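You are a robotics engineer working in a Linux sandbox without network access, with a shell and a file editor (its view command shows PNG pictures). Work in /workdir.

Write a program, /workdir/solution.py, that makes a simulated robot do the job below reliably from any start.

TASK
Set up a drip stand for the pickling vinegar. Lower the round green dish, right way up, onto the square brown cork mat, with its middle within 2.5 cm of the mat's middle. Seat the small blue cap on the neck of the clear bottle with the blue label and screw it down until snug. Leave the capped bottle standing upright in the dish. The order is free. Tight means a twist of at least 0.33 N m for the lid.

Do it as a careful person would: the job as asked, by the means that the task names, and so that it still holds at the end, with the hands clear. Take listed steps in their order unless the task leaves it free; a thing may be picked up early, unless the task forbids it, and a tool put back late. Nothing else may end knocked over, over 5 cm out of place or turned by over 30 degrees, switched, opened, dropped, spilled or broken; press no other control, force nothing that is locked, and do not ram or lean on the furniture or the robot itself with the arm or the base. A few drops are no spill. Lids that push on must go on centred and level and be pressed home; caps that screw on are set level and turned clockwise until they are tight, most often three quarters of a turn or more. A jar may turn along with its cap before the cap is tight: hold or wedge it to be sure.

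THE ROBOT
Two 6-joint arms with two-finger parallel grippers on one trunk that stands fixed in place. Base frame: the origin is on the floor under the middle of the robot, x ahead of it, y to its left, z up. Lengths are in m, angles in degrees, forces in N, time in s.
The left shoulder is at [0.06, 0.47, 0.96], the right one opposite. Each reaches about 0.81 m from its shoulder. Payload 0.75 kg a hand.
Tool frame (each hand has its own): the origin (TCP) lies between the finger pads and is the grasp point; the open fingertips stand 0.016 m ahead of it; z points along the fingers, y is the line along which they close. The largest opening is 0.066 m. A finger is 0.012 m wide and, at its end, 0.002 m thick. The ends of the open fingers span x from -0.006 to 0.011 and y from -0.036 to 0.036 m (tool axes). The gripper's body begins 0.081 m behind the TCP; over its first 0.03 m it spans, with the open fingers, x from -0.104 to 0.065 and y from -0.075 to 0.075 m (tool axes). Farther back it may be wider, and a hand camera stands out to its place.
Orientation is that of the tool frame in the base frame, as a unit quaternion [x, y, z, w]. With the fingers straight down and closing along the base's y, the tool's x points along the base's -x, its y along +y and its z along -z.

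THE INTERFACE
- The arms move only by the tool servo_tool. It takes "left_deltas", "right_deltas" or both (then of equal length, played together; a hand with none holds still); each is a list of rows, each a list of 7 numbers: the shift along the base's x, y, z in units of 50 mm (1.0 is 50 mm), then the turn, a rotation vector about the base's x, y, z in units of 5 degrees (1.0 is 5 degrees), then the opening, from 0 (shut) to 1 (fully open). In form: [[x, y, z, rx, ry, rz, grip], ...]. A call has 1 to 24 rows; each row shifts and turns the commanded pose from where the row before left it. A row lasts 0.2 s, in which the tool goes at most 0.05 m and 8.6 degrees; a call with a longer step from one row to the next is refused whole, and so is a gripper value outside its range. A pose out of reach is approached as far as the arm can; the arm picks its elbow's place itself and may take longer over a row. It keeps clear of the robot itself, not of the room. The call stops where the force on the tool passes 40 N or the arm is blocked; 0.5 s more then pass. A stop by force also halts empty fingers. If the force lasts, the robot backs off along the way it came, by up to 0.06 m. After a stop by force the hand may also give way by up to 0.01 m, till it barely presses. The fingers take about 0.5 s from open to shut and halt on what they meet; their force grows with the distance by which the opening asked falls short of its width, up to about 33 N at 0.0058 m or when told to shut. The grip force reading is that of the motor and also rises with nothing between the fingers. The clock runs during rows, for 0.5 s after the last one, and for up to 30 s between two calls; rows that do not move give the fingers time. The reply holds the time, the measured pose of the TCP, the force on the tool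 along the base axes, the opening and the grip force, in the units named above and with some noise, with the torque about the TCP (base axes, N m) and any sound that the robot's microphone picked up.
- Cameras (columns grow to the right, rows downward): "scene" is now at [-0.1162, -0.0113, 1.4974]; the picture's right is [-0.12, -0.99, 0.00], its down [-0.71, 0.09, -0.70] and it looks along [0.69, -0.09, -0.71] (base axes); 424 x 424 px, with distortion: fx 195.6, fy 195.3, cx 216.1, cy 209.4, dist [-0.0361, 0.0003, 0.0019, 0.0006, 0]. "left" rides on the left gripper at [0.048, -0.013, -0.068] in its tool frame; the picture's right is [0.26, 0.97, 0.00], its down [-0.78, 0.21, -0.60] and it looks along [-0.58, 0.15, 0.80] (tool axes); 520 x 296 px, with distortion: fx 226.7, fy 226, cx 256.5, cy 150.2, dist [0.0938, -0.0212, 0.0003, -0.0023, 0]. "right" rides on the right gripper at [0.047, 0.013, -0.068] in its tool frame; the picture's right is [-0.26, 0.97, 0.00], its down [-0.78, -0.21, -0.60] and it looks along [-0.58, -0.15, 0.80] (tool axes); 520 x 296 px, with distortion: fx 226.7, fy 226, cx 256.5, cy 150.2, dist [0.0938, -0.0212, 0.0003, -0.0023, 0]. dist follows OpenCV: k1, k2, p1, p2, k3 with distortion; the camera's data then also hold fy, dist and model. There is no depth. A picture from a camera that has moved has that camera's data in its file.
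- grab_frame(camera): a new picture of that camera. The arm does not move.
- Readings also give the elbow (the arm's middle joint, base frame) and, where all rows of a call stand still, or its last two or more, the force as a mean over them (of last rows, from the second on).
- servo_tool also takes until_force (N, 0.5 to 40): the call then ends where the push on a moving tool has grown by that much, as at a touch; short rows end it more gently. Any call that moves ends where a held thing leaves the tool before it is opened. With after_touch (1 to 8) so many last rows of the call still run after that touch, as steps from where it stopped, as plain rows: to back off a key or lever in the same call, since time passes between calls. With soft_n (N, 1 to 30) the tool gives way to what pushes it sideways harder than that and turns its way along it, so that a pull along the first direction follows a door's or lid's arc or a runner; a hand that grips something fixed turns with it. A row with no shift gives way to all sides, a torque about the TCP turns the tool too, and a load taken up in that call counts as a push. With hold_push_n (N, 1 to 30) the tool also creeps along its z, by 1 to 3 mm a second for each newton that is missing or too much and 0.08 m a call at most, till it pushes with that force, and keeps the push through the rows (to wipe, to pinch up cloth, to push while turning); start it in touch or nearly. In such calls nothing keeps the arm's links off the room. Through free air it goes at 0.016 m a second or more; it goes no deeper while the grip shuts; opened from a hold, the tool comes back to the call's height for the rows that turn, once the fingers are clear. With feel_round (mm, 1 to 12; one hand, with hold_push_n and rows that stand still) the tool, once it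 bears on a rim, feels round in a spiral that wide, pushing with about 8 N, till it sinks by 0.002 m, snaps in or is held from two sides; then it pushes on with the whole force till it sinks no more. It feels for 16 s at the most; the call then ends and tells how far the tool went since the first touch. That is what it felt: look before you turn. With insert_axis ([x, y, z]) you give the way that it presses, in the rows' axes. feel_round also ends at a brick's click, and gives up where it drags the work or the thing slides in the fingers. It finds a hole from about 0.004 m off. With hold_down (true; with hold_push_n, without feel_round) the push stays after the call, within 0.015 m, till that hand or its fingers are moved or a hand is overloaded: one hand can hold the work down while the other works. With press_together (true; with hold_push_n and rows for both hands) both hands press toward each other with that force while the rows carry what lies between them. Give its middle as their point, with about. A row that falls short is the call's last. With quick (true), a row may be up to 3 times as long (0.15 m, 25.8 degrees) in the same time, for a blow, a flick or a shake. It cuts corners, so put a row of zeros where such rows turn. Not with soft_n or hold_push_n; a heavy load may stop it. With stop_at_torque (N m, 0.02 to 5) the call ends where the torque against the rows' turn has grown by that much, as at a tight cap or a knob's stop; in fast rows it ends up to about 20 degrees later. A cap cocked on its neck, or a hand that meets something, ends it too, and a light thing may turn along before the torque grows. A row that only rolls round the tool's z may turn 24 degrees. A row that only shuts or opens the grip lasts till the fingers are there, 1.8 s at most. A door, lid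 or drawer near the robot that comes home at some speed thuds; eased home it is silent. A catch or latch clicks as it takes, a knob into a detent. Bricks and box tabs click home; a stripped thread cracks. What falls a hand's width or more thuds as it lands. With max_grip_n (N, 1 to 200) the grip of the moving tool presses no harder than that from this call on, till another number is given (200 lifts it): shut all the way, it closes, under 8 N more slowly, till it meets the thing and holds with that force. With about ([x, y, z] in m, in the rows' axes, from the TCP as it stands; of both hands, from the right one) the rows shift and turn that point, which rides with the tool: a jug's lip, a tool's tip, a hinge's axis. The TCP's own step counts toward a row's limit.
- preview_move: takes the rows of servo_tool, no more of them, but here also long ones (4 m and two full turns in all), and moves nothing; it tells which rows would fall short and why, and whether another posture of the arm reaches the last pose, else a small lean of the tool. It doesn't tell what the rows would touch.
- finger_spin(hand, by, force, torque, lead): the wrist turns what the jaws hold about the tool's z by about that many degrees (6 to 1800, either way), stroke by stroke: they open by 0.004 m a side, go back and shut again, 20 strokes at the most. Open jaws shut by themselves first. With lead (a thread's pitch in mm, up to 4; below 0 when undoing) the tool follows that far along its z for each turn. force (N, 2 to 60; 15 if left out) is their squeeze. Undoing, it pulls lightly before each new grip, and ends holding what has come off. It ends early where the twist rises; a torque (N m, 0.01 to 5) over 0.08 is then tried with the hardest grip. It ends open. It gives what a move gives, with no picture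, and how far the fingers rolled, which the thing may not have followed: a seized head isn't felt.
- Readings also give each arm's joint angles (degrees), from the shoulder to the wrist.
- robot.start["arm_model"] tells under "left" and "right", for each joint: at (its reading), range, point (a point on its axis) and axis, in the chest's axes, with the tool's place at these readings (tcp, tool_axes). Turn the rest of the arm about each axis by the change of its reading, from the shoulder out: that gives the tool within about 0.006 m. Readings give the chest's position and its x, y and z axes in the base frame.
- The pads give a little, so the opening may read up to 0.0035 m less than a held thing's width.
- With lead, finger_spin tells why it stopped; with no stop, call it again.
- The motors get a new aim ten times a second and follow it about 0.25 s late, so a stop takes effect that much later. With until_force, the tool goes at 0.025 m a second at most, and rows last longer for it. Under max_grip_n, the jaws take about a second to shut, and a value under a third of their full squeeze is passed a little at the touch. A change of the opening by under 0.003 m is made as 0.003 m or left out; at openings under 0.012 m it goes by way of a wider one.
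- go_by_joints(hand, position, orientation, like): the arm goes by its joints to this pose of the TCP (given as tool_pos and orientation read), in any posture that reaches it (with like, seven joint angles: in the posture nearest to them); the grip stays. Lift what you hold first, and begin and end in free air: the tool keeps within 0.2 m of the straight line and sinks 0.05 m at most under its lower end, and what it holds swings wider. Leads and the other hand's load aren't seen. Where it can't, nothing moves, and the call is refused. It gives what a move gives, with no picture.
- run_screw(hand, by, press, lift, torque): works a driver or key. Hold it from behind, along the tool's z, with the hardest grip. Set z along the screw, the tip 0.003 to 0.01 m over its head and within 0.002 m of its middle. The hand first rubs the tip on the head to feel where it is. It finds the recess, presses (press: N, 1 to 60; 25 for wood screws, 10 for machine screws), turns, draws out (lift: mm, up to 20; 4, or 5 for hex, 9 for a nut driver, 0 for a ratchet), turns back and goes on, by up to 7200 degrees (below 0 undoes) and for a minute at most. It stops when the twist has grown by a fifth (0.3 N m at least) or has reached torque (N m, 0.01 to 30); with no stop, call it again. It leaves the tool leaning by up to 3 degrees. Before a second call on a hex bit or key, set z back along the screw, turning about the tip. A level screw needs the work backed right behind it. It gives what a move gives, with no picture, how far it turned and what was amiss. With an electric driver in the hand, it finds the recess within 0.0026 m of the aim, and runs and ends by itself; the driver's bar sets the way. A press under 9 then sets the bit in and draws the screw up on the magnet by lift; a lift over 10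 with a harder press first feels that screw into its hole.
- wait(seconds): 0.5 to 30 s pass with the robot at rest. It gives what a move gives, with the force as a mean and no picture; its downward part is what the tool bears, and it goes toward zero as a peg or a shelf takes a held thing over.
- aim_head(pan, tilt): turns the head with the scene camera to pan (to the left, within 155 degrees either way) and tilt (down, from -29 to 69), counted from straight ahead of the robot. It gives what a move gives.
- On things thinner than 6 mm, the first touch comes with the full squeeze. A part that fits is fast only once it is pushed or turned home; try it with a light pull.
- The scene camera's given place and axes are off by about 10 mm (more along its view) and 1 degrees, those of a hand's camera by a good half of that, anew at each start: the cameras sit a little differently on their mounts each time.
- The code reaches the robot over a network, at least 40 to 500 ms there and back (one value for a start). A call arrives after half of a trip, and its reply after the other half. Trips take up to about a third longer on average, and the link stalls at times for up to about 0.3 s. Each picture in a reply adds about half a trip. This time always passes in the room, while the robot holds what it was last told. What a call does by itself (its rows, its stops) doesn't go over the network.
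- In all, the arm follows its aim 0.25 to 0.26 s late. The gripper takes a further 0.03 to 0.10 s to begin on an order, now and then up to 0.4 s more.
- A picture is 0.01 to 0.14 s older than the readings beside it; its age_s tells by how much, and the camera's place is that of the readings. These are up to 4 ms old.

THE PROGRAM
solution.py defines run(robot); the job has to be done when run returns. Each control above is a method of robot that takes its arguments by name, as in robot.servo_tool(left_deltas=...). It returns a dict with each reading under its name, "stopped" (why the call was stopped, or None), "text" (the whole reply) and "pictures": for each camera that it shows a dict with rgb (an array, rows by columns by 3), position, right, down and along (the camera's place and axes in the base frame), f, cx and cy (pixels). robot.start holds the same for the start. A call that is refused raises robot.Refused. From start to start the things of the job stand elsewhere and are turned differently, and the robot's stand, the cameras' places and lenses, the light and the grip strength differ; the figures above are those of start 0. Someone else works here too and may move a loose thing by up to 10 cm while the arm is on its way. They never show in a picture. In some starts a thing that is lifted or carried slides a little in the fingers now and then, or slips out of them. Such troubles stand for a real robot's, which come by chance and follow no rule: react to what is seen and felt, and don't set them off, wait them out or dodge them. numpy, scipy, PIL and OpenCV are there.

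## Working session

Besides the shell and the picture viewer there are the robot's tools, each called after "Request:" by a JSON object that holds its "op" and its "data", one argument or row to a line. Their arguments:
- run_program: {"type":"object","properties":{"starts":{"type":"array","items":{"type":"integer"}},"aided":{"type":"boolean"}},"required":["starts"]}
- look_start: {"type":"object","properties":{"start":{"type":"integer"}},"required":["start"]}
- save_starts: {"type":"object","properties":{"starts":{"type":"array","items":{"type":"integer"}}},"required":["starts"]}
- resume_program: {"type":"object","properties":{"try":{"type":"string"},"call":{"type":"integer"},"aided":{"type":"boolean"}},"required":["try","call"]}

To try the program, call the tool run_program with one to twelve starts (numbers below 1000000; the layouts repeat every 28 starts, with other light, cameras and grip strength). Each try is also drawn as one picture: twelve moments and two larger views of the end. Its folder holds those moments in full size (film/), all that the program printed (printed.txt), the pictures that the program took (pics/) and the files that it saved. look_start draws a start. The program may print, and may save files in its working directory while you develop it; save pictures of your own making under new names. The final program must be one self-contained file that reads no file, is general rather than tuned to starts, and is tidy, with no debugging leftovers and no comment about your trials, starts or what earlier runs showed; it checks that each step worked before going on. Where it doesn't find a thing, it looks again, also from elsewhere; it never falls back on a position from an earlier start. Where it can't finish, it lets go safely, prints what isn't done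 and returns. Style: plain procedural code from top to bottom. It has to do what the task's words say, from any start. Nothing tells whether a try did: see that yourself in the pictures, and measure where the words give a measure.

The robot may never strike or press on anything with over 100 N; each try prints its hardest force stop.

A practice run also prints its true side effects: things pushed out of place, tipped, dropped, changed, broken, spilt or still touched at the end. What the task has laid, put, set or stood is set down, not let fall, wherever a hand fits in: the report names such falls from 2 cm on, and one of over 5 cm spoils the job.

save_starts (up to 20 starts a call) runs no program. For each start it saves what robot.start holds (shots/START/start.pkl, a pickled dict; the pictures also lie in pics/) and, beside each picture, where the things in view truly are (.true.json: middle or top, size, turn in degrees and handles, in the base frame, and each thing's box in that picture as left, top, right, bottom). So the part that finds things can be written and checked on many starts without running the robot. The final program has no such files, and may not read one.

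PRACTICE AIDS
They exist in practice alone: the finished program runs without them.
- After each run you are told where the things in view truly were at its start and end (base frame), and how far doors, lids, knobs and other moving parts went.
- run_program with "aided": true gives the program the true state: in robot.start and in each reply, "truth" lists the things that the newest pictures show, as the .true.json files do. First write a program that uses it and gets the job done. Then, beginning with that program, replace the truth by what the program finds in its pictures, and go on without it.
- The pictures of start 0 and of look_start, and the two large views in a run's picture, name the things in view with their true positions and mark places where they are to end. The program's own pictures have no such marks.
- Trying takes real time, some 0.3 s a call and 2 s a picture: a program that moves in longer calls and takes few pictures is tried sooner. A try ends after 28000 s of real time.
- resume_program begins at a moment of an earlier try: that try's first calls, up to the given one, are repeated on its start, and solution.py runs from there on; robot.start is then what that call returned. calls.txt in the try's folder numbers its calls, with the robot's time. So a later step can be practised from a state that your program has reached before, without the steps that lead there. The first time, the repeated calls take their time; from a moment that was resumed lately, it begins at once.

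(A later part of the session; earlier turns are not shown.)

View /workdir/pics/a.png

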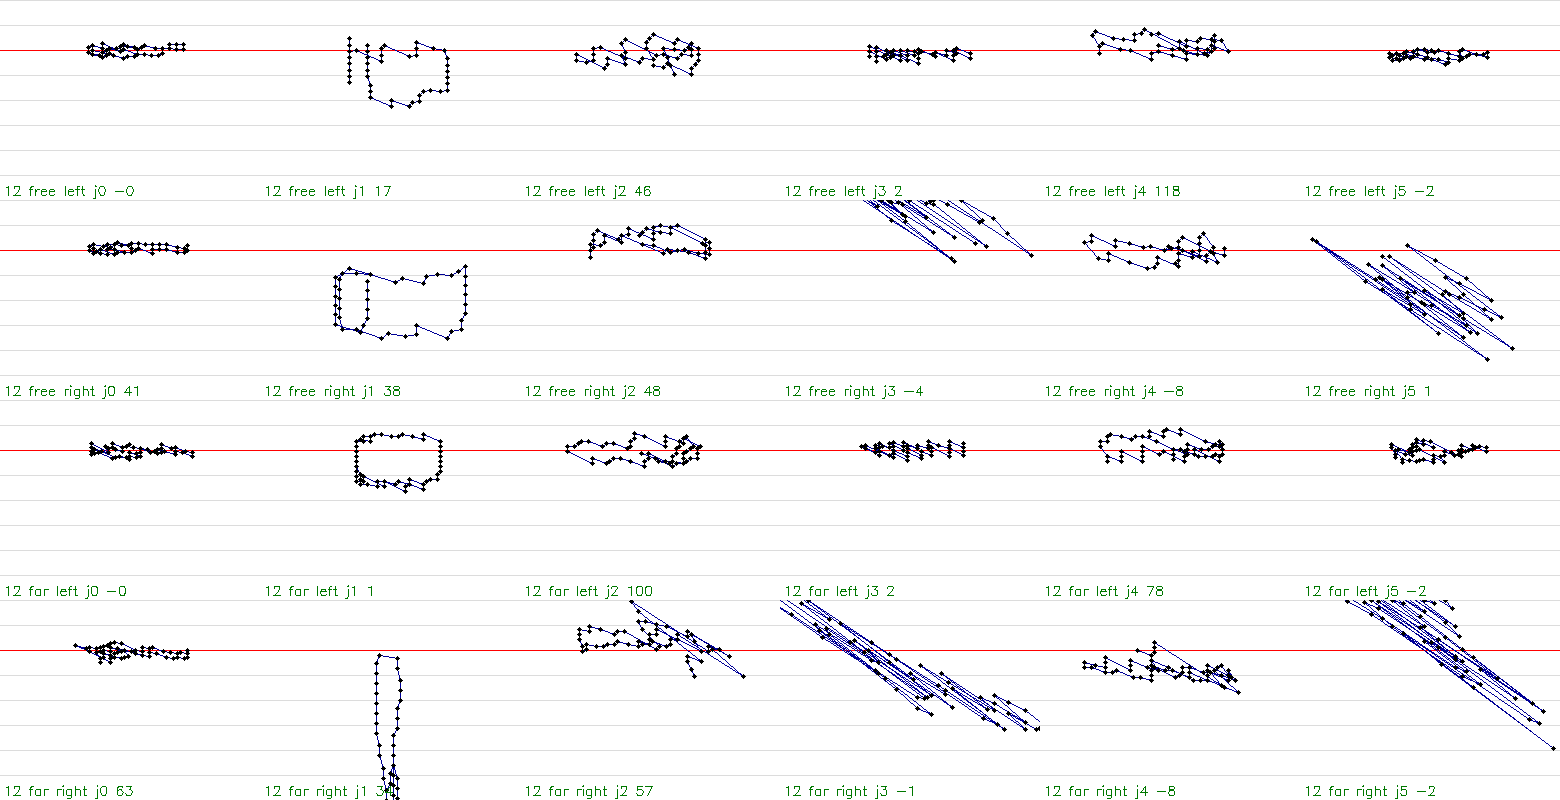

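```bash
cd /workdir && ls && cat build.sh && cat src/a_head.py src/b_kin.py src/c_motion.py
```

```text
__pycache__
ba.py
build.sh
dev.py
exp1.py
exp2.py
kin.py
mont.py
off.py
pics
runs
sheet.py
shots
show.py
solution.py
src
start0
t1.py
t2.py
t3.py
t4.py
t5.py
t6.py
t7.py
t8.py
t9.py
#!/bin/bash
# build.sh [exp file]: dev build; build.sh final: the deliverable
cd /workdir
if [ "$1" = final ]; then cat src/[a-x]_*.py > solution.py; 
elif [ -n "$1" ]; then cat src/[a-w]_*.py $1 src/z_dbg.py > solution.py
else cat src/[a-x]_*.py src/z_dbg.py > solution.py; fi
python3 -m py_compile solution.py && echo built
"""Drip stand: screw the cap on the bottle, put the dish on the mat, stand the bottle in the dish.

Lengths are in metres and angles in degrees. Poses are true poses in the base frame:
the arms' readings are corrected by a calibration made on the counter's grain.
"""
import cv2
import numpy as np
from scipy.spatial.transform import Rotation

# The counter and the things of the job.
TOP = 0.91
MAT_SIDE, MAT_THICK = 0.19, 0.006
DISH_RADIUS, DISH_FOOT, DISH_HEIGHT, DISH_FLOOR = 0.058, 0.042, 0.041, 0.004
CAP_RADIUS, CAP_HEIGHT = 0.016, 0.018
BOTTLE_RADIUS, BOTTLE_HEIGHT = 0.033, 0.233
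RING_RADIUS, RING_HEIGHT = 0.016, 0.211

# The robot.
HANDS = ("left", "right")
SHOULDER = {"left": np.array([0.06, 0.47, 0.96]), "right": np.array([0.06, -0.47, 0.96])}
JOINTS = [0, 1, 3, 4, 5, 6]
OPENING = 0.066
UP = np.array([0.0, 0.0, 1.0])

# What the program knows as it goes.
state = {}


class GiveUp(Exception):
    """A step cannot be finished."""


# ---------------------------------------------------------------- geometry and kinematics

def turn(vector):
    """Rotation matrix of a rotation vector in radians."""
    return cv2.Rodrigues(np.asarray(vector, float))[0]


def turn_vector(matrix):
    return Rotation.from_matrix(matrix).as_rotvec()


def skew(v):
    return np.cross(np.eye(3), np.asarray(v)[..., None, :])


def at(xy, z):
    return np.array([xy[0], xy[1], z])


def gap(a, b):
    """Distance of two places, seen from above."""
    return np.linalg.norm(np.asarray(a)[..., :2] - np.asarray(b)[..., :2], axis=-1)


def heading(hand, place):
    """Level unit vector from the hand's shoulder toward a place."""
    return at(place[:2] - SHOULDER[hand][:2], 0.0) / gap(place, SHOULDER[hand])


def facing(hand, place, pitch, roll=0.0):
    """Tool axes in the arm's own plane: pitch 0 points down, 90 away from the shoulder."""
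    way = heading(hand, place)
    yaw = np.degrees(np.arctan2(way[1], way[0]))
    return Rotation.from_euler("ZYZ", [yaw, 180.0 - pitch, roll], degrees=True).as_matrix()


def forward(hand, joints):
    """Tool place, tool axes and the 6 x 6 Jacobian at these joint angles (radians)."""
    model = state["model"][hand]
    rotation, shift = np.eye(3), at([0.0, 0.0], SHOULDER[hand][2])
    points, axes = [], []
    for j, angle in zip(JOINTS, joints):
        axis = rotation @ model["axis"][j]
        axis /= np.linalg.norm(axis)
        point = rotation @ model["point"][j] + shift
        step = turn(axis * (angle - np.radians(model["at"][j])))
        rotation, shift = step @ rotation, step @ (shift - point) + point
        points.append(point)
        axes.append(axis)
    place = rotation @ model["tcp"] + shift
    tool = rotation @ Rotation.from_matrix(np.transpose(model["tool_axes"])).as_matrix()
    return place, tool, np.vstack([np.cross(axes, place - np.array(points)).T, np.transpose(axes)])


def inverse(hand, place, tool):
    """Joint angles for a pose, elbow up and forearm unrolled; None where it is out of reach."""
    wrist = place - 0.2 * tool[:, 2] - SHOULDER[hand]
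    span = np.linalg.norm(wrist)
    if not 0.15 < span < 0.601:
        return None
    rise, bend = np.arcsin(wrist[2] / span), np.arccos(span / 0.606)
    waist = np.arctan2(wrist[1], wrist[0]) * np.sign(state["model"][hand]["axis"][0][2])
    tilt = rise - bend - np.arctan2(tool[2, 2], tool[:2, 2] @ wrist[:2] / np.linalg.norm(wrist[:2]))
    joints = np.array([waist, 1.37 - rise - bend, 2 * bend + 0.2, 0.0, tilt, 0.0])
    for _ in range(60):
        p, axes, jacobian = forward(hand, joints)
        miss = np.r_[place - p, turn_vector(tool @ axes.T)]
        if np.linalg.norm(miss) < 1e-5:
            limits = np.radians(state["model"][hand]["range"])[JOINTS]
            inside = np.all((joints > limits[:, 0]) & (joints < limits[:, 1]))
            return joints if inside else None
        step = np.linalg.solve(jacobian.T @ jacobian + 1e-5 * np.eye(6), jacobian.T @ miss)
        joints = joints + step * min(1.0, 0.4 / np.abs(step).max())
    return None


def read_joints(hand):
    return np.radians(state["reply"][hand + "_joint angles"])[JOINTS]


def read_pose(hand):
    reply = state["reply"]
    return np.array(reply[hand + "_tool_pos"]), Rotation.from_quat(reply[hand + "_orientation"]).as_matrix()


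def corrected(hand, joints, place, axes):
    """Where a pose that rides on the hand truly is, given the joints' offsets."""
    p0, r0, _ = forward(hand, joints)
    p1, r1, _ = forward(hand, joints + state["offsets"][hand])
    return p1 + r1 @ r0.T @ (place - p0), r1 @ r0.T @ axes


def tool_pose(hand):
    return corrected(hand, read_joints(hand), *read_pose(hand))


# ---------------------------------------------------------------- moving

def call(control, **arguments):
    reply = getattr(state["robot"], control)(**arguments)
    if "left_tool_pos" in reply:
        state["reply"] = reply
    return reply


def resync(hand):
    """Take the hand's reading as its command, after a call that ended somewhere of its own."""
    state["command"][hand] = read_pose(hand)


def as_read(hand, place, tool):
    """The pose that the hand reads when it truly is at this one, and its joint readings there."""
    joints = inverse(hand, place, tool)
    if joints is None:
        raise GiveUp(f"the {hand} hand cannot reach {np.round(place, 3)}")
    joints = joints - state["offsets"][hand]
    return (*forward(hand, joints)[:2], joints)


def row_count(start, end, step):
    shift, twist = np.linalg.norm(end[0] - start[0]), np.linalg.norm(turn_vector(end[1] @ start[1].T))
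    return int(max(shift / step, np.degrees(twist) / min(7.0, 300 * step))) + 1


def line(start, end, step):
    """The poses after start on the straight way to end."""
    count, twist = row_count(start, end, step), turn_vector(end[1] @ start[1].T)
    return [(start[0] + (end[0] - start[0]) * k / count, turn(twist * k / count) @ start[1])
            for k in range(1, count + 1)]


def play(paths, step=0.03, rest=0, **options):
    """Take each hand's command through its poses; true if no row was cut short."""
    rows = {}
    for hand, path in paths.items():
        poses = [state["command"][hand]]
        for pose in path:
            poses += line(poses[-1], pose, step)
        rows[hand] = [np.r_[(b[0] - a[0]) / 0.05, np.degrees(turn_vector(b[1] @ a[1].T)) / 5.0]
                      for a, b in zip(poses, poses[1:])]
    count = max(map(len, rows.values())) + rest
    rows = {hand + "_deltas": [row.tolist() + [state["grip"][hand]] for row in (r + [np.zeros(6)] * count)[:count]]
            for hand, r in rows.items()}
    for first in range(0, count, 24):
        reply = call("servo_tool", **{name: r[first:first + 24] for name, r in rows.items()}, **options)
        if reply["stopped"] or "out of reach" in reply["text"]:
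            for hand in paths:
                resync(hand)
            return False
    state["command"].update({hand: path[-1] for hand, path in paths.items()})
    return True


def move(hand, place, tool, step=0.03, **options):
    return play({hand: [as_read(hand, place, tool)[:2]]}, step, **options)


def swing(hand, place, tool):
    """Go by evenly turning joints, which takes the wrist smoothly through its straight posture."""
    goal = as_read(hand, place, tool)[2]
    for _ in range(3):
        start = inverse(hand, *state["command"][hand])
        start = read_joints(hand) if start is None else start
        count = int(np.degrees(np.abs(goal - start).max()) / 5.0) + 1
        if play({hand: [forward(hand, start + (goal - start) * k / count)[:2] for k in range(1, count + 1)]}, 0.04):
            return
    raise GiveUp(f"the {hand} arm is stuck")


def set_grip(hand, width, **options):
    state["grip"][hand] = float(np.clip(width / OPENING, 0.0, 1.0))
    play({hand: [state["command"][hand]]}, rest=2, **options)
    return state["reply"][hand + "_gripper_width"]
```

```bash
cd /workdir && cat src/d_calib.py src/z_dbg.py && cat exp1.py exp2.py && cat off.py t8.py
```

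```text
# ---------------------------------------------------------------- cameras and their calibration

CELL = 0.002
GRID = np.stack(np.meshgrid(np.arange(0.18, 0.86, CELL), np.arange(-0.66, 0.72, CELL), [TOP],
                            indexing="ij"), -1)[:, :, 0]
CAMERAS = ("left", "right", "scene")


def modelled_pose(view):
    """The camera's place and axes: as given, with the joints' and the mount's offsets put in."""
    place, axes = view["given"]
    if view["camera"] in HANDS:
        place, axes = corrected(view["camera"], view["joints"], place, axes)
    mount = state["mounts"][view["camera"]]
    return place + axes @ mount[:3], axes @ turn(mount[3:])


def as_view(camera, picture):
    axes = np.column_stack([picture["right"], picture["down"], picture["along"]])
    view = {"camera": camera, "rgb": np.ascontiguousarray(picture["rgb"]),
            "given": (np.array(picture["position"]), Rotation.from_matrix(axes).as_matrix()),
            "joints": read_joints(camera) if camera in HANDS else None,
            "focal": np.array([picture["f"], picture.get("fy", picture["f"])]),
            "centre": np.array([picture["cx"], picture["cy"]]),
            "dist": np.array(picture.get("dist", np.zeros(5)), float)}
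    view["place"], view["axes"] = modelled_pose(view)
    return view


def look(camera):
    return as_view(camera, call("grab_frame", camera=camera)["pictures"][camera])


def project(view, points):
    """Pixels (column, row) of points; far outside the picture for those it cannot show."""
    local = (points - view["place"]) @ view["axes"]
    depth = np.maximum(local[..., 2], 1e-6)
    x, y = local[..., 0] / depth, local[..., 1] / depth
    unseen = x * x + y * y > 3.0
    x, y = np.where(unseen, 0.0, x), np.where(unseen, 0.0, y)
    k1, k2, p1, p2, k3 = view["dist"]
    r2 = x * x + y * y
    gain = 1 + r2 * (k1 + r2 * (k2 + r2 * k3))
    pixels = np.stack([x * gain + 2 * p1 * x * y + p2 * (r2 + 2 * x * x),
                       y * gain + 2 * p2 * x * y + p1 * (r2 + 2 * y * y)], -1)
    return np.where(unseen[..., None], -1e4, pixels * view["focal"] + view["centre"])


def sample(image, pixels, outside=0.0):
    """The image's values at an array of pixels of any shape."""
    flat = pixels.reshape(-1, 2).astype(np.float32)
    padded = np.zeros((len(flat) // 1024 + 1, 1024, 2), np.float32)
    padded.reshape(-1, 2)[:len(flat)] = flat
    values = cv2.remap(image, padded, None, cv2.INTER_LINEAR, borderValue=[outside] * 4)
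    return values.reshape(-1, *image.shape[2:])[:len(flat)].reshape(pixels.shape[:-1] + image.shape[2:])


def blur(image, sigma):
    return cv2.GaussianBlur(image, (0, 0), sigma)


def grain_from_above(view):
    """The counter's grain redrawn from above with even contrast, and where it is usable."""
    red, green, blue = np.moveaxis(blur(view["rgb"].astype(np.float32), 2.0) + 1.0, -1, 0)
    stone = (red > 60) & (green > 0.6 * red) & (green < 1.08 * red) & (blue < 1.05 * red)
    stone = cv2.erode(stone.astype(np.float32), np.ones((5, 5), np.uint8))
    pixels = project(view, GRID)
    footprint = ((GRID - view["place"]) ** 2).sum(-1) / (view["place"][2] - TOP) / view["focal"][0]
    usable = ((sample(stone, pixels) > 0.9) & (footprint < 0.011)).astype(np.float32)
    grey = sample(blur(np.log(view["rgb"].astype(np.float32).mean(2) + 10.0), 0.5), pixels) * usable
    grain = usable * (blur(grey, 1.0) / (blur(usable, 1.0) + 1e-4) - blur(grey, 3.5) / (blur(usable, 3.5) + 1e-4))
    return grain / np.sqrt(blur(grain * grain, 5.0) / (blur(usable, 5.0) + 1e-3) + 1e-5), usable


def match_grain(first, second, reach, half=12):
    """Rays of two views, each in its camera's axes, that meet the same spots of the counter."""
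    (a, usable_a), (b, usable_b) = first["grain"], second["grain"]
    size = 2 * half + 1
    good = (cv2.blur(usable_a, (size, size)) > 0.9) & (cv2.blur(usable_b, (size, size)) > (0.9 if reach < 6 else 0.5))
    b = cv2.copyMakeBorder(b, reach, reach, reach, reach, cv2.BORDER_CONSTANT, value=0)
    found = []
    for i, j in np.argwhere(good[half:-half:half, half:-half:half]) * half:
        score = cv2.matchTemplate(b[i:i + size + 2 * reach, j:j + size + 2 * reach],
                                  a[i:i + size, j:j + size], cv2.TM_CCORR) / size ** 2
        r, c = np.unravel_index(score.argmax(), score.shape)
        if score[r, c] > 0.3 and min(r, c) > 0 and max(r, c) < 2 * reach:
            dr, dc = [0.5 * (s[0] - s[2]) / (s[0] - 2 * s[1] + s[2] - 1e-9)
                      for s in (score[r - 1:r + 2, c], score[r, c - 1:c + 2])]
            found.append([i, j, i + r + dr - reach, j + c + dc - reach])
    if len(found) < 10:
        return None
    cells = np.array(found, float) + half
    _, agree = cv2.findHomography(cells[:, :2], cells[:, 2:], cv2.RANSAC, 1.5 if reach > 5 else 1.0)
    if agree is None or agree.sum() < min(16, max(10, 0.5 * len(cells))):
        return None
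    rays = []
    for view, spots in ((first, cells[agree.ravel() > 0, :2]), (second, cells[agree.ravel() > 0, 2:])):
        local = (GRID[0, 0] + np.c_[spots * CELL, np.zeros(len(spots))] - view["place"]) @ view["axes"]
        rays.append(local / local[:, 2:])
    return rays


def transfer_error(first, second, rays_a, rays_b):
    """Pixel errors of matches carried over the counter, with their Jacobian in both poses."""
    way = rays_a @ first["axes"].T
    way *= ((TOP - first["place"][2]) / way[:, 2])[:, None]
    slide = np.eye(3) - (way / way[:, 2:])[:, :, None] * UP
    back = first["place"] + way - second["place"]
    local = back @ second["axes"]
    rays = local / local[:, 2:]
    lens = (np.eye(3)[:2] - rays[:, :2, None] * UP) / local[:, 2, None, None] @ second["axes"].T
    jacobian = np.concatenate([lens @ slide, -lens @ slide @ skew(way), -lens, lens @ skew(back)], 2)
    return (rays - rays_b)[:, :2] * second["focal"][0], jacobian * second["focal"][0]


def adjust(views, matches):
    """Fit the views' poses, the joints' offsets and the cameras' mounts to the matches."""
    hand_spread = np.r_[np.radians([1.2, 0.4, 0.6, 3.0, 2.0, 3.0]), [0.005] * 3, np.radians([0.4] * 3)]
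    spread = np.r_[hand_spread, hand_spread, [1e-6] * 6, [0.008] * 3, np.radians([0.8] * 3)]
    size = 36 + 6 * len(views)
    for sweep in range(7):
        known = np.concatenate([np.r_[state["offsets"][c], state["mounts"][c]] for c in CAMERAS])
        normal, slope = np.zeros((size, size)), np.zeros(size)
        normal[:36, :36], slope[:36] = np.diag(spread ** -2.0), known * spread ** -2.0
        for i, view in enumerate(views):
            camera = view["camera"]
            place, axes = modelled_pose(view)
            jacobian = np.zeros((6, 18))
            if camera in HANDS:
                tool, _, arm = forward(camera, view["joints"] + state["offsets"][camera])
                jacobian[:, :6] = -np.vstack([arm[:3] - skew(place - tool) @ arm[3:], arm[3:]])
            jacobian[:3, 6:9] = jacobian[3:, 9:12] = -axes
            jacobian[:, 12:] = np.eye(6)
            miss = np.r_[view["place"] - place, turn_vector(view["axes"] @ axes.T)]
            weight = np.repeat([0.0005, np.radians(0.06)], 3) ** -2.0
            weight /= 1.0 + miss ** 2 @ weight / 30.0
            index = np.r_[12 * CAMERAS.index(camera) + np.arange(12), 36 + 6 * i + np.arange(6)]
            normal[np.ix_(index, index)] += jacobian.T * weight @ jacobian
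            slope[index] += jacobian.T * weight @ miss
        for i, j, rays_i, rays_j in matches:
            miss, jacobian = transfer_error(views[i], views[j], rays_i, rays_j)
            error = np.linalg.norm(miss, axis=1) / 0.4
            weight = 0.4 ** -2.0 / (1.0 + (error / 3.0 if sweep < 3 else error ** 2 / 2.0))
            index = 36 + np.r_[6 * i + np.arange(6), 6 * j + np.arange(6)]
            normal[np.ix_(index, index)] += np.einsum("n,nka,nkb->ab", weight, jacobian, jacobian)
            slope[index] += np.einsum("n,nka,nk->a", weight, jacobian, miss)
        change = -np.linalg.solve(normal, slope)
        for camera, values in zip(CAMERAS, (known + change[:36]).reshape(3, 12)):
            state["offsets"][camera], state["mounts"][camera] = values[:6], values[6:]
        for view, values in zip(views, change[36:].reshape(-1, 6)):
            view["place"], view["axes"] = view["place"] + values[:3], turn(values[3:]) @ view["axes"]


def fit_views(views):
    """Calibrate on these views; returns how many of each camera's views could be tied in."""
    for reach in (32, 10, 3, 3):
        for view in views:
            view["grain"] = grain_from_above(view)
        pairs = set()
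        for i, view in enumerate(views):
            shared = [np.vdot(view["grain"][1], other["grain"][1]) * (other is not view) for other in views]
            for j in np.argsort(shared)[-5:]:
                pairs.add(tuple(sorted((i, j), key=lambda k: (views[k]["place"][2], k))))
        matches = [(i, j, *rays) for i, j in sorted(pairs)
                   if i != j and (rays := match_grain(views[i], views[j], reach))]
        adjust(views, matches)
    tied = {k for match in matches for k in match[:2]}
    return {camera: sum(views[k]["camera"] == camera for k in tied) for camera in CAMERAS}


def calibrate():
    """Photograph the counter from several postures, high over the things, and fit the errors."""
    views = [as_view(camera, picture) for camera, picture in state["reply"]["pictures"].items()]
    for x, y, z, pitch, roll in ((0.41, 0.47, 1.10, 0, 70), (0.41, 0.47, 1.10, 0, -70), (0.40, 0.47, 1.11, 45, 0),
                                 (0.30, 0.40, 1.22, 15, 50), (0.44, 0.22, 1.23, 30, 30), (0.42, 0.22, 1.23, 20, -40),
                                 (0.33, 0.30, 1.21, 3, 0), (0.30, 0.47, 1.20, 0, 0)):
        goals = {}
        for hand, side in zip(HANDS, (1.0, -1.0)):
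            place = np.array([x, side * y, z])
            goals[hand] = [(place, facing(hand, place, pitch, side * roll))]
        play(goals, rest=4)
        views += [look(hand) for hand in HANDS]
    views.append(look("scene"))
    tied = fit_views(views)
    if min(tied["left"], tied["right"]) < 5 or not tied["scene"]:
        raise GiveUp("the cameras could not be calibrated on the counter")


def begin(robot):
    state.clear()
    state.update(robot=robot, reply=robot.start, model=robot.start["arm_model"], command={},
                 grip={hand: 1.0 for hand in HANDS},
                 offsets={camera: np.zeros(6) for camera in CAMERAS},
                 mounts={camera: np.zeros(6) for camera in CAMERAS})
    for hand in HANDS:
        resync(hand)




# ---- development wrapper
import pickle, traceback
LOG = []
class Spy:
    def __init__(self, robot):
        self.robot = robot; self.start = robot.start; self.Refused = robot.Refused
        LOG.append(('start', {}, robot.start))
    def __getattr__(self, name):
        def f(**kw):
            r = getattr(self.robot, name)(**kw); LOG.append((name, kw, r)); return r
        return f
def odd(r):
    return [l for l in r['text'].split('\n') if not l.startswith(('left_', 'right_', 't:', 'chest', 'head', 'left joints', 'right joints'))]
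_out = []
def note(*a):
    _out.append(f"[{len(LOG)-1}] " + ' '.join(str(np.round(x, 4)) if isinstance(x, (np.ndarray, float)) else str(x) for x in a))
def truth(name, fresh=True):
    r = call('grab_frame', camera='scene') if fresh else LOG[-1][2]
    for o in r.get('truth', []):
        if o['name'] == name and 'centre' in o and not (name == 'lid' and max(o.get('size', [0])) > 0.05):
            return o
_run = run
def run(robot):
    np.set_printoptions(suppress=True, linewidth=200)
    try:
        _run(Spy(robot))
    except Exception:
        note(traceback.format_exc()); print(traceback.format_exc())
    finally:
        open('notes.txt', 'w').write('\n'.join(_out) + '\n')
        pickle.dump(LOG, open('log.pkl', 'wb'))
        pickle.dump({k: v for k, v in state.items() if k != 'robot'}, open('state.pkl', 'wb'))
def settle(hand, place, tool, tol=0.001, tries=6, gain=1.0):
    for k in range(tries):
        p, R = tool_pose(hand)
        miss, twist = place - p, turn_vector(tool @ R.T)
        note('settle', hand, k, np.round(miss * 1000, 1), np.round(np.degrees(twist), 2), state['reply'][hand + '_ft_force'])
        if np.linalg.norm(miss) < tol and np.linalg.norm(twist) < np.radians(0.6): return
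        cp, cR = state['command'][hand]
        play({hand: [(cp + gain * miss, turn(gain * twist) @ cR)]}, rest=1)

def show(name):
    o = truth(name); note(name, o['centre'], 'tilt', o['tilt'], 'yaw', o['yaw'], o['foot_top_z']); return np.array(o['centre'])

def run(robot):
    begin(robot); calibrate()
    for c in CAMERAS: note(c, np.degrees(state['offsets'][c]), state['mounts'][c][:3] * 1000, np.degrees(state['mounts'][c][3:]))
    b = show('condiment bottle'); c = show('lid')
    R = facing('right', b, 100); G = at(b, TOP + 0.200) - R @ [0.003, 0, 0.005]
    pre = G - heading('right', b) * 0.09
    mid = at(pre - heading('right', b) * 0.08, 1.2)
    move('right', mid, facing('right', mid, 30))
    swing('right', pre, R); note(state['reply']['right_joint angles'], odd(state['reply']))
    settle('right', pre, R); look('right')
    move('right', G, R, step=0.015); settle('right', G, R); look('right')
    note('grip', set_grip('right', 0.0), state['reply']['right_grasp_force']); look('right'); show('condiment bottle')
    note('pose', tool_pose('right')[0] - G)
    cp, cR = state['command']['right']
    play({'right': [(cp + UP * 0.025, cR)]}, step=0.01, rest=2); note('lift', tool_pose('right')[0] - G, state['reply']['right_ft_force']); show('condiment bottle')
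    W = np.array([0.345, 0.18, 0]); R = facing('right', W, 100); G = at(W, TOP + 0.200) - R @ [0.003, 0, 0.005]
    settle('right', tool_pose('right')[0] * [1, 1, 0] + UP * (G[2] + 0.015), facing('right', b, 100), tries=3)
    move('right', G + UP * 0.025, R, step=0.012); settle('right', G + UP * 0.012, R); show('condiment bottle')
    settle('right', G, R, tries=4); show('condiment bottle')
    # cap
    R = facing('left', c, 0); C = at(c, TOP + 0.0185)
    move('left', C + UP * 0.06, R); settle('left', C + UP * 0.05, R); look('left')
    set_grip('left', 0.05)
    move('left', C + UP * 0.008, R, step=0.01); settle('left', C, R, gain=0.8); look('left')
    note('grip', set_grip('left', 0.0), state['reply']['left_grasp_force']); look('left'); show('lid'); note('tcp', tool_pose('left')[0])
    move('left', C + UP * 0.05, R, step=0.02); show('lid'); note('tcp', tool_pose('left')[0]); look('left')
    move('left', at(C, 1.19), R)
    R = facing('left', W, 0); N = at(W, TOP + BOTTLE_HEIGHT + 0.0185)
    note('reach', move('left', N + UP * 0.02, R), odd(state['reply'])); settle('left', N + UP * 0.008, R); look('left'); look('right'); show('lid'); show('condiment bottle'); note('tcp', tool_pose('left')[0])
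def wave(amp, steps):
    q0 = {h: inverse(h, *state['command'][h]) for h in HANDS}
    seq = np.r_[np.linspace(0, -1, steps + 1)[1:], np.linspace(-1, 1, 2 * steps + 1)[1:], np.linspace(1, -1, 2 * steps + 1)[1:], np.linspace(-1, 0, steps + 1)[1:]]
    for s in seq:
        paths = {h: [forward(h, q0[h] + np.radians(amp[h]) * s)[:2]] for h in HANDS}
        play(paths, rest=1)
        for h in HANDS: DATA.append((state['tag'], h, q0[h] + np.radians(amp[h]) * s, read_joints(h), state['reply']['t']))
DATA = []
def run(robot):
    begin(robot); calibrate(); state['data'] = DATA
    b = np.array(truth('condiment bottle')['centre'])
    R = facing('right', b, 100); G = at(b, TOP + 0.200) - R @ [0.003, 0, 0.005]
    pre = G - heading('right', b) * 0.09
    mid = at(pre - heading('right', b) * 0.08, 1.2)
    move('right', mid, facing('right', mid, 30))
    far = np.array([0.6, 0.0, 1.25]); swing('right', far, facing('right', far, 105))
    p = np.array([0.47, 0.47, 1.17]); swing('left', p, facing('left', p, 0))
    state['tag'] = 'free'; wave({'left': np.array([1.5, 2, -2, 1.5, -2, 1.5]), 'right': np.array([1.5, 3, -2, 1.5, -2, 1.5])}, 8)
    move('right', at(pre, 1.25), facing('right', pre, 100))
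    move('right', pre + UP * 0.01, R); p, S = tool_pose('right'); c = state['command']['right']
    play({'right': [(c[0] + (pre - p) * [0, 0, 1] + (G - pre) * 0.6, c[1])]}); p, S = tool_pose('right'); c = state['command']['right']
    play({'right': [(c[0] + (G - p), turn(turn_vector(R @ S.T)) @ c[1])]}); note(tool_pose('right')[0] - G)
    note(set_grip('right', 0)); move('right', G + UP * 0.14, facing('right', G, 103))
    p = np.array([0.42, 0.47, 1.0]); swing('left', p, facing('left', p, 0))
    state['tag'] = 'far'; wave({'left': np.array([1.5, 2, -2, 1.5, -2, 1.5]), 'right': np.array([1.5, 4, -2, 1.5, -2, 1.5])}, 10)
    p = np.array([0.39, -0.08, 1.22]); swing('right', p, facing('right', p, 103))
    p = np.array([0.55, 0.47, 1.15]); swing('left', p, facing('left', p, 50))
    state['tag'] = 'near'; wave({'left': np.array([1.5, 2, -2, 1.5, -2, 1.5]), 'right': np.array([1.5, 3, -2, 1.5, -2, 1.5])}, 8)
import sys,time,pickle,glob,os
for f in sorted(glob.glob('src/[a-w]_*.py')): exec(compile(open(f).read(),f,'exec'))
np.set_printoptions(precision=4,suppress=True,linewidth=160)
def note(*a): print(*a)
class Rb: pass
def load(d,calibrated=True):
    L=pickle.load(open(d+'/log.pkl','rb')); rb=Rb(); rb.start=L[0][2]; begin(rb); views=[]
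    if calibrated and os.path.exists(d+'/state.pkl'):
        s=pickle.load(open(d+'/state.pkl','rb')); state['offsets']=s['offsets']; state['mounts']=s['mounts']
    for k,(n,kw,r) in enumerate(L):
        if 'left_tool_pos' in r: state['reply']=r
        for c,p in r['pictures'].items():
            v=as_view(c,p); v['call']=k; v['truth']=r.get('truth'); v['reply']=state['reply']; views.append(v)
    return L,views
def tr(v,name):
    for o in v['truth'] or []:
        if o['name']==name and 'centre' in o and not (name=='lid' and max(o['size'])>0.05): return o
def circ(c,r,n=48):
    a=np.linspace(0,2*np.pi,n); return np.array(c)+r*np.c_[np.cos(a),np.sin(a),0*a]
def crop(v,centre,half,sc,lines=(),gamma=1.0):
    c=project(v,np.array(centre,float)); M=np.array([[sc,0,(half-c[0])*sc],[0,sc,(half-c[1])*sc]])
    im=cv2.warpAffine(v['rgb'][:,:,::-1],M,(int(2*half*sc),)*2,flags=cv2.INTER_CUBIC)
    im=(255*(im/255.)**gamma).astype(np.uint8)
    for P,col in lines:
        px=project(v,P)@M[:,:2].T+M[:,2]
        if abs(px).max()<1e4: cv2.polylines(im,[np.round(px*16).astype(np.int32)],False,col,1,cv2.LINE_AA,4)
    if v['camera']!='scene': im=im[::-1,::-1].copy()
    cv2.putText(im,f"{v.get('call','')} {v['camera']}",(3,14),0,0.5,(0,255,255),1)
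    return im
def sheet(ims,cols,out='pics/a.png'):
    h=max(i.shape[0] for i in ims); w=max(i.shape[1] for i in ims)
    S=np.zeros((h*((len(ims)+cols-1)//cols),w*cols,3),np.uint8)
    for k,i in enumerate(ims): S[k//cols*h:k//cols*h+i.shape[0],k%cols*w:k%cols*w+i.shape[1]]=i
    cv2.imwrite(out,S)
from off import *
d=sys.argv[1]; L,V=load(d)
def ik(h,p,R,q):
    for _ in range(30):
        P,A,J=forward(h,q); m=np.r_[p-P,turn_vector(R@A.T)]
        q=q+np.linalg.solve(J.T@J+1e-6*np.eye(6),J.T@m)
    return q
state['reply']=L[0][2]; cmd={h:list(read_pose(h)) for h in HANDS}; prev={h:read_joints(h) for h in HANDS}
out={h:[] for h in HANDS}
for k,(n,kw,r) in enumerate(L):
    if 'left_tool_pos' not in r: continue
    state['reply']=r
    for h in HANDS:
        if h+'_deltas' in kw:
            for row in kw[h+'_deltas']: cmd[h][0]=cmd[h][0]+np.array(row[:3])*0.05; cmd[h][1]=turn(np.radians(np.array(row[3:6])*5))@cmd[h][1]
            q=ik(h,*read_pose(h),read_joints(h)); qc=ik(h,*cmd[h],q); J=forward(h,q)[2]
            tau=J.T@np.r_[r[h+'_ft_force'],r[h+'_moment']]
            f=lambda x,w=5,p=1:' '.join(f'{v:{w}.{p}f}' for v in x)
            out[h].append(f"{k:3d} {r['t']:5.1f} |{f(np.degrees(q-prev[h]))} |{f(np.degrees(qc-q),5,2)} |{f(tau,4,1)}"); prev[h]=q
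for h in sys.argv[2:]: print(h,'moved | cmd-q | torque'); print('\n'.join(out[h]))
```

```bash
cd /workdir && cat runs/007_start12/notes.txt | head -30; python3 t8.py runs/007_start12 right | sed -n '55,100p'; ls runs/007_start12
```

```text
[82] [-0.0005  0.0011 -0.0036]
[83] 0.0256
[148] Traceback (most recent call last):
  File "solution.py", line 461, in run
    _run(Spy(robot))
    ~~~~^^^^^^^^^^^^
  File "solution.py", line 431, in run
    p = np.array([0.39, -0.08, 1.22]); swing('right', p, facing('right', p, 103))
                                       ~~~~~^^^^^^^^^^^^^^^^^^^^^^^^^^^^^^^^^^^^^
  File "solution.py", line 199, in swing
    raise GiveUp(f"the {hand} arm is stuck")
<run_path>.GiveUp: the right arm is stuck

 73 100.5 |  0.3  -0.1  -0.1   1.8  -0.1  -1.3 | 0.10 -1.92 -0.25  1.28 -0.45 -1.18 |-0.6  1.7  2.9 -0.0  1.1 -0.0
 74 101.5 |  0.1   0.1  -0.6   0.5  -0.6  -0.1 | 0.16 -1.60  0.07  1.00 -0.13 -0.88 |-1.8 -0.6  0.6 -0.0  0.4 -0.1
 75 102.5 |  0.2   0.0  -0.2  -0.5  -0.0   0.9 | 0.18 -1.24  0.04  1.71 -0.38 -1.56 |-1.0 -1.0  2.2  0.1  0.6  0.1
 76 103.6 |  0.1   0.0  -0.1  -1.3  -0.4   1.5 | 0.27 -0.87 -0.11  3.20 -0.19 -2.91 |-1.7 -2.7  1.4  0.0  0.4 -0.0
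 77 104.6 |  0.3   0.4  -0.5   0.6  -0.0  -0.1 | 0.17 -0.91  0.13  2.75 -0.40 -2.61 |-1.0 -2.7  1.5  0.1  0.3  0.1
 78 105.6 |  0.1   0.4  -0.3   2.6  -0.1  -2.1 | 0.25 -0.96  0.18  0.35 -0.60 -0.36 |-1.2 -2.3  1.8 -0.0  0.5 -0.1
 79 108.2 | 21.7 -24.2  37.0  -0.0  -7.2   0.1 | 0.19 -2.76  0.76  0.40  0.03 -0.41 |-0.4  3.3 -1.9 -0.0 -0.3 -0.0
 80 109.8 | -0.0   4.8  15.5   0.2 -22.2  -0.2 | 0.22 -0.49  0.74  0.24 -0.28 -0.24 |-0.8 -2.4 -2.6  0.1 -0.6 -0.0
 81 110.9 |  0.0   9.9 -12.8  -0.2   3.5   0.3 | 0.16 -0.40 -0.50  0.22  0.32 -0.26 | 0.2 -2.9  1.6 -0.0 -0.9  0.0
 82 112.0 | -0.0   6.6 -12.0  -1.4   5.1   1.1 | 0.31 -0.65 -0.54  1.75  0.37 -1.52 | 0.9 -2.1  1.9 -0.1 -0.6  0.1
 83 113.6 |  0.0   0.2  -0.5   1.0   0.5  -0.9 | 0.28 -0.84 -0.01  0.75 -0.09 -0.58 |-0.4 -2.7  0.7 -0.1 -0.3 -0.1
 84 115.2 |  0.1   0.2 -16.9  -1.0  18.9   1.2 | 0.04 -4.39 -1.49  1.73  0.25 -1.78 | 0.0 10.8  7.3 -0.0  2.8  0.0
 86 119.2 | -0.1  -0.2  -0.2   0.8   0.5  -1.2 | 0.02 -4.62 -1.08  0.80 -0.00 -0.74 |-0.6 10.2  5.5  0.0  2.2 -0.0
 87 120.4 | -0.1  -0.1  -0.2  -1.0   0.5   0.6 |-0.02 -4.96 -0.72  1.67 -0.27 -1.49 | 0.0 11.7  6.6 -0.0  2.9 -0.0
 88 121.5 | -0.2  -0.0  -0.0   0.3  -0.0  -0.8 | 0.04 -5.34 -0.48  1.18 -0.05 -0.80 |-0.1 12.3  4.8 -0.1  2.4 -0.1
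 89 122.5 | -0.1  -0.0  -0.0  -1.9   0.0   2.1 |-0.01 -5.69 -0.27  2.92  0.12 -3.02 | 1.8 13.1  4.6 -0.0  2.1  0.1
 90 123.5 |  0.0  -0.1   0.5   3.3   0.0  -3.7 |-0.17 -5.98 -0.52 -0.52  0.27  0.56 | 0.4 -0.2 -0.8  0.0 -0.0  0.0
 91 124.9 |  0.0   0.1  -1.9  -2.4   2.1   2.3 |-0.56 -9.98 -3.47 -0.71  0.78  0.58 | 0.9 17.9  9.0  0.0  3.7  0.1
 92 125.9 | -0.2  -0.1  -0.2  -2.8   0.3   2.6 |-0.55 -10.26 -3.25  1.10  0.71 -1.32 | 0.4  0.3 -0.5  0.0 -0.4  0.1
 93 127.2 | -0.0  -0.0   2.2   5.4  -0.8  -5.8 |-1.15 -12.42 -12.64 -9.03  4.27  8.66 | 0.3  1.5  2.8 -0.0  0.7  0.0
 94 128.8 | -0.5   0.0  -0.1  -1.1   0.2   0.7 |-1.54 -8.66 -32.93 -172.02  0.15 171.89 |-0.8 -0.3  0.0  0.1 -0.3  0.1
 95 130.2 | -0.4  -0.0   0.4  -4.3  -0.0   4.3 |119.30 3244.37 -5215.46 2035.37 -1344.84 868.05 |-0.3  0.5  0.3 -0.0 -0.1 -0.1
 96 131.9 |  0.2   0.0  -0.3   1.2   0.3  -1.2 |315.34 802.03 -801.91 1953.36 1235.17 1686.28 |-0.2  0.0 -0.1  0.0 -0.3  0.0
 97 133.2 |  0.2   0.0   0.9   3.6  -0.6  -3.6 |-2892.54 -539.45 -409.70 -7901.87 -3105.31 1842.65 |-0.1  0.6  1.0  0.0  0.1  0.0
 98 134.8 |  0.2   0.1  -1.8   1.4  -0.1  -1.0 |-5668.71 435.91 2866.76 29423.13 6654.98 8594.19 |-0.5 20.5  9.5 -0.0  4.1 -0.0
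 99 136.0 |  0.1  -0.1  -0.1  -0.1   0.1   0.7 |345.70 -395.12 1131.63 2820.05 -794.77 -2145.62 |-0.8 19.3  9.2 -0.0  4.3 -0.1
100 137.0 |  0.1  -0.1  -0.5  -1.2   0.1   1.3 |9523.31 4318.91 5388.62 -16078.91 -2587.32 14029.85 | 0.4 17.4  8.9  0.1  4.1  0.1
101 138.1 |  0.2   0.0  -0.1   2.2  -0.5  -2.0 |-4358.86 -4434.30 3433.87 -2092.03 -3972.92 -5304.27 |-0.4 15.5  5.5  0.0  2.8 -0.0
102 139.1 |  0.1  -0.0  -0.1   0.0  -0.1   0.4 |1444.42 -931.45 1068.75 -1253.08 195.12 -557.86 | 0.5 15.4  8.6  0.0  3.6  0.0
103 140.1 |  0.0  -0.0  -0.1  -3.4  -0.4   3.8 |2865.25 1053.72 -1066.59 -2117.35 -1332.64 -7591.46 | 0.6 13.7  6.4  0.0  3.2  0.0
104 141.1 |  0.3  -0.1  -0.0   2.3  -0.3  -2.3 |896.56 -3899.08 5221.32 18333.74 -1049.44 -17194.80 |-0.8 11.8  5.8 -0.0  2.9 -0.0
105 142.2 |  0.3  -0.1  -0.1   1.1  -0.5  -0.4 |-751.52 -1436.38 1702.46 2842.31 -1769.31 8341.65 |-0.3 10.8  7.4  0.1  2.8  0.1
106 143.2 |  0.1  -0.0  -0.2   0.9   0.2  -0.9 |4943.28 -1566.67 3917.92 1969.82 -1125.86 3963.30 |-0.3 10.0  5.6 -0.1  2.6 -0.1
107 144.2 |  0.1  -0.0  -0.3  -0.3  -0.2   0.5 |3457.42 -4900.46 7808.35 -8995.78 -7992.33 -13249.84 | 0.0  7.9  5.6  0.0  2.5  0.0
108 145.2 |  0.1  -0.0  -0.4  -0.1   0.1   0.2 |6735.89 264.46 -1014.66 -5891.11 1652.78 -9219.27 |-0.7  7.0  6.1 -0.0  2.5 -0.0
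109 146.2 |  0.1  -0.1   0.0  -0.8  -0.3   1.3 |-2134.42 1983.77 -5125.98 8848.60 3085.49 9581.97 | 0.0  6.1  5.1  0.0  2.3  0.0
110 147.2 |  0.4  -0.0  -0.1   3.1  -0.3  -3.1 |1256.45 -715.30 4127.61 4628.77 748.49 -3366.73 |-0.3  4.5  5.8 -0.0  2.3 -0.0
111 148.3 |  0.2   0.0  -0.2  -1.3  -0.4   2.1 |4699.18 -11803.97 3622.15 47512.20 12534.34 46250.29 |-0.8  4.0  4.1 -0.0  1.8 -0.1
112 149.3 |  0.2  -0.0  -0.2   0.9   0.0  -1.0 |329.54 2101.80 -4348.53 -10621.58 26.04 -9146.90 | 0.2  2.4  5.3 -0.1  1.9 -0.1
113 150.5 |  0.1   0.1  -0.4  -0.4  -0.3   0.7 |-1903.49 -9145.44 -4078.80 9243.32 13411.90 8328.11 | 0.0  0.7  2.8 -0.1  1.1 -0.1
114 151.5 |  0.3   0.1   0.0   2.2  -0.5  -1.9 |17.38 -378.44 667.30 -5980.93  5.02 5953.79 |-1.0  0.6  2.0 -0.1  0.9 -0.1
115 152.5 |  0.0   0.5  -0.1  -1.4  -0.1   1.8 |-4.52 -712.17 1345.18 3531.65 -1778.57 -2090.51 | 0.8  1.1  4.3 -0.0  1.5 -0.0
116 153.6 | -0.0  -0.0  -0.0  -0.9   0.0   0.9 |-2234.85 -3266.98 4270.95 1209.34 -1415.80 -1169.57 |-0.1  1.9  2.9 -0.0  1.0 -0.0
117 154.6 | -0.1   0.0  -0.1  -0.4   0.4   0.2 |-478.71 1582.71 -9530.37 3904.91 -4016.96 -3467.73 | 1.4  3.6  5.8 -0.1  1.6  0.0
118 155.6 | -0.1   0.0  -0.1   0.2   0.2  -0.8 |4020.80 -8284.71 -3035.06 -2832.96 -3673.27 -7104.41 | 1.4  4.4  4.6 -0.1  1.5 -0.0
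119 156.6 | -0.1   0.0   0.0  -0.4  -0.1   0.5 |-1675.39 -1210.70 859.87 -82.82 -1053.93 -614.61 | 0.3  5.3  0.8  0.0  0.8  0.0
calls.txt
film
film.png
log.pkl
notes.txt
pics
printed.txt
solution.py
state.pkl
```

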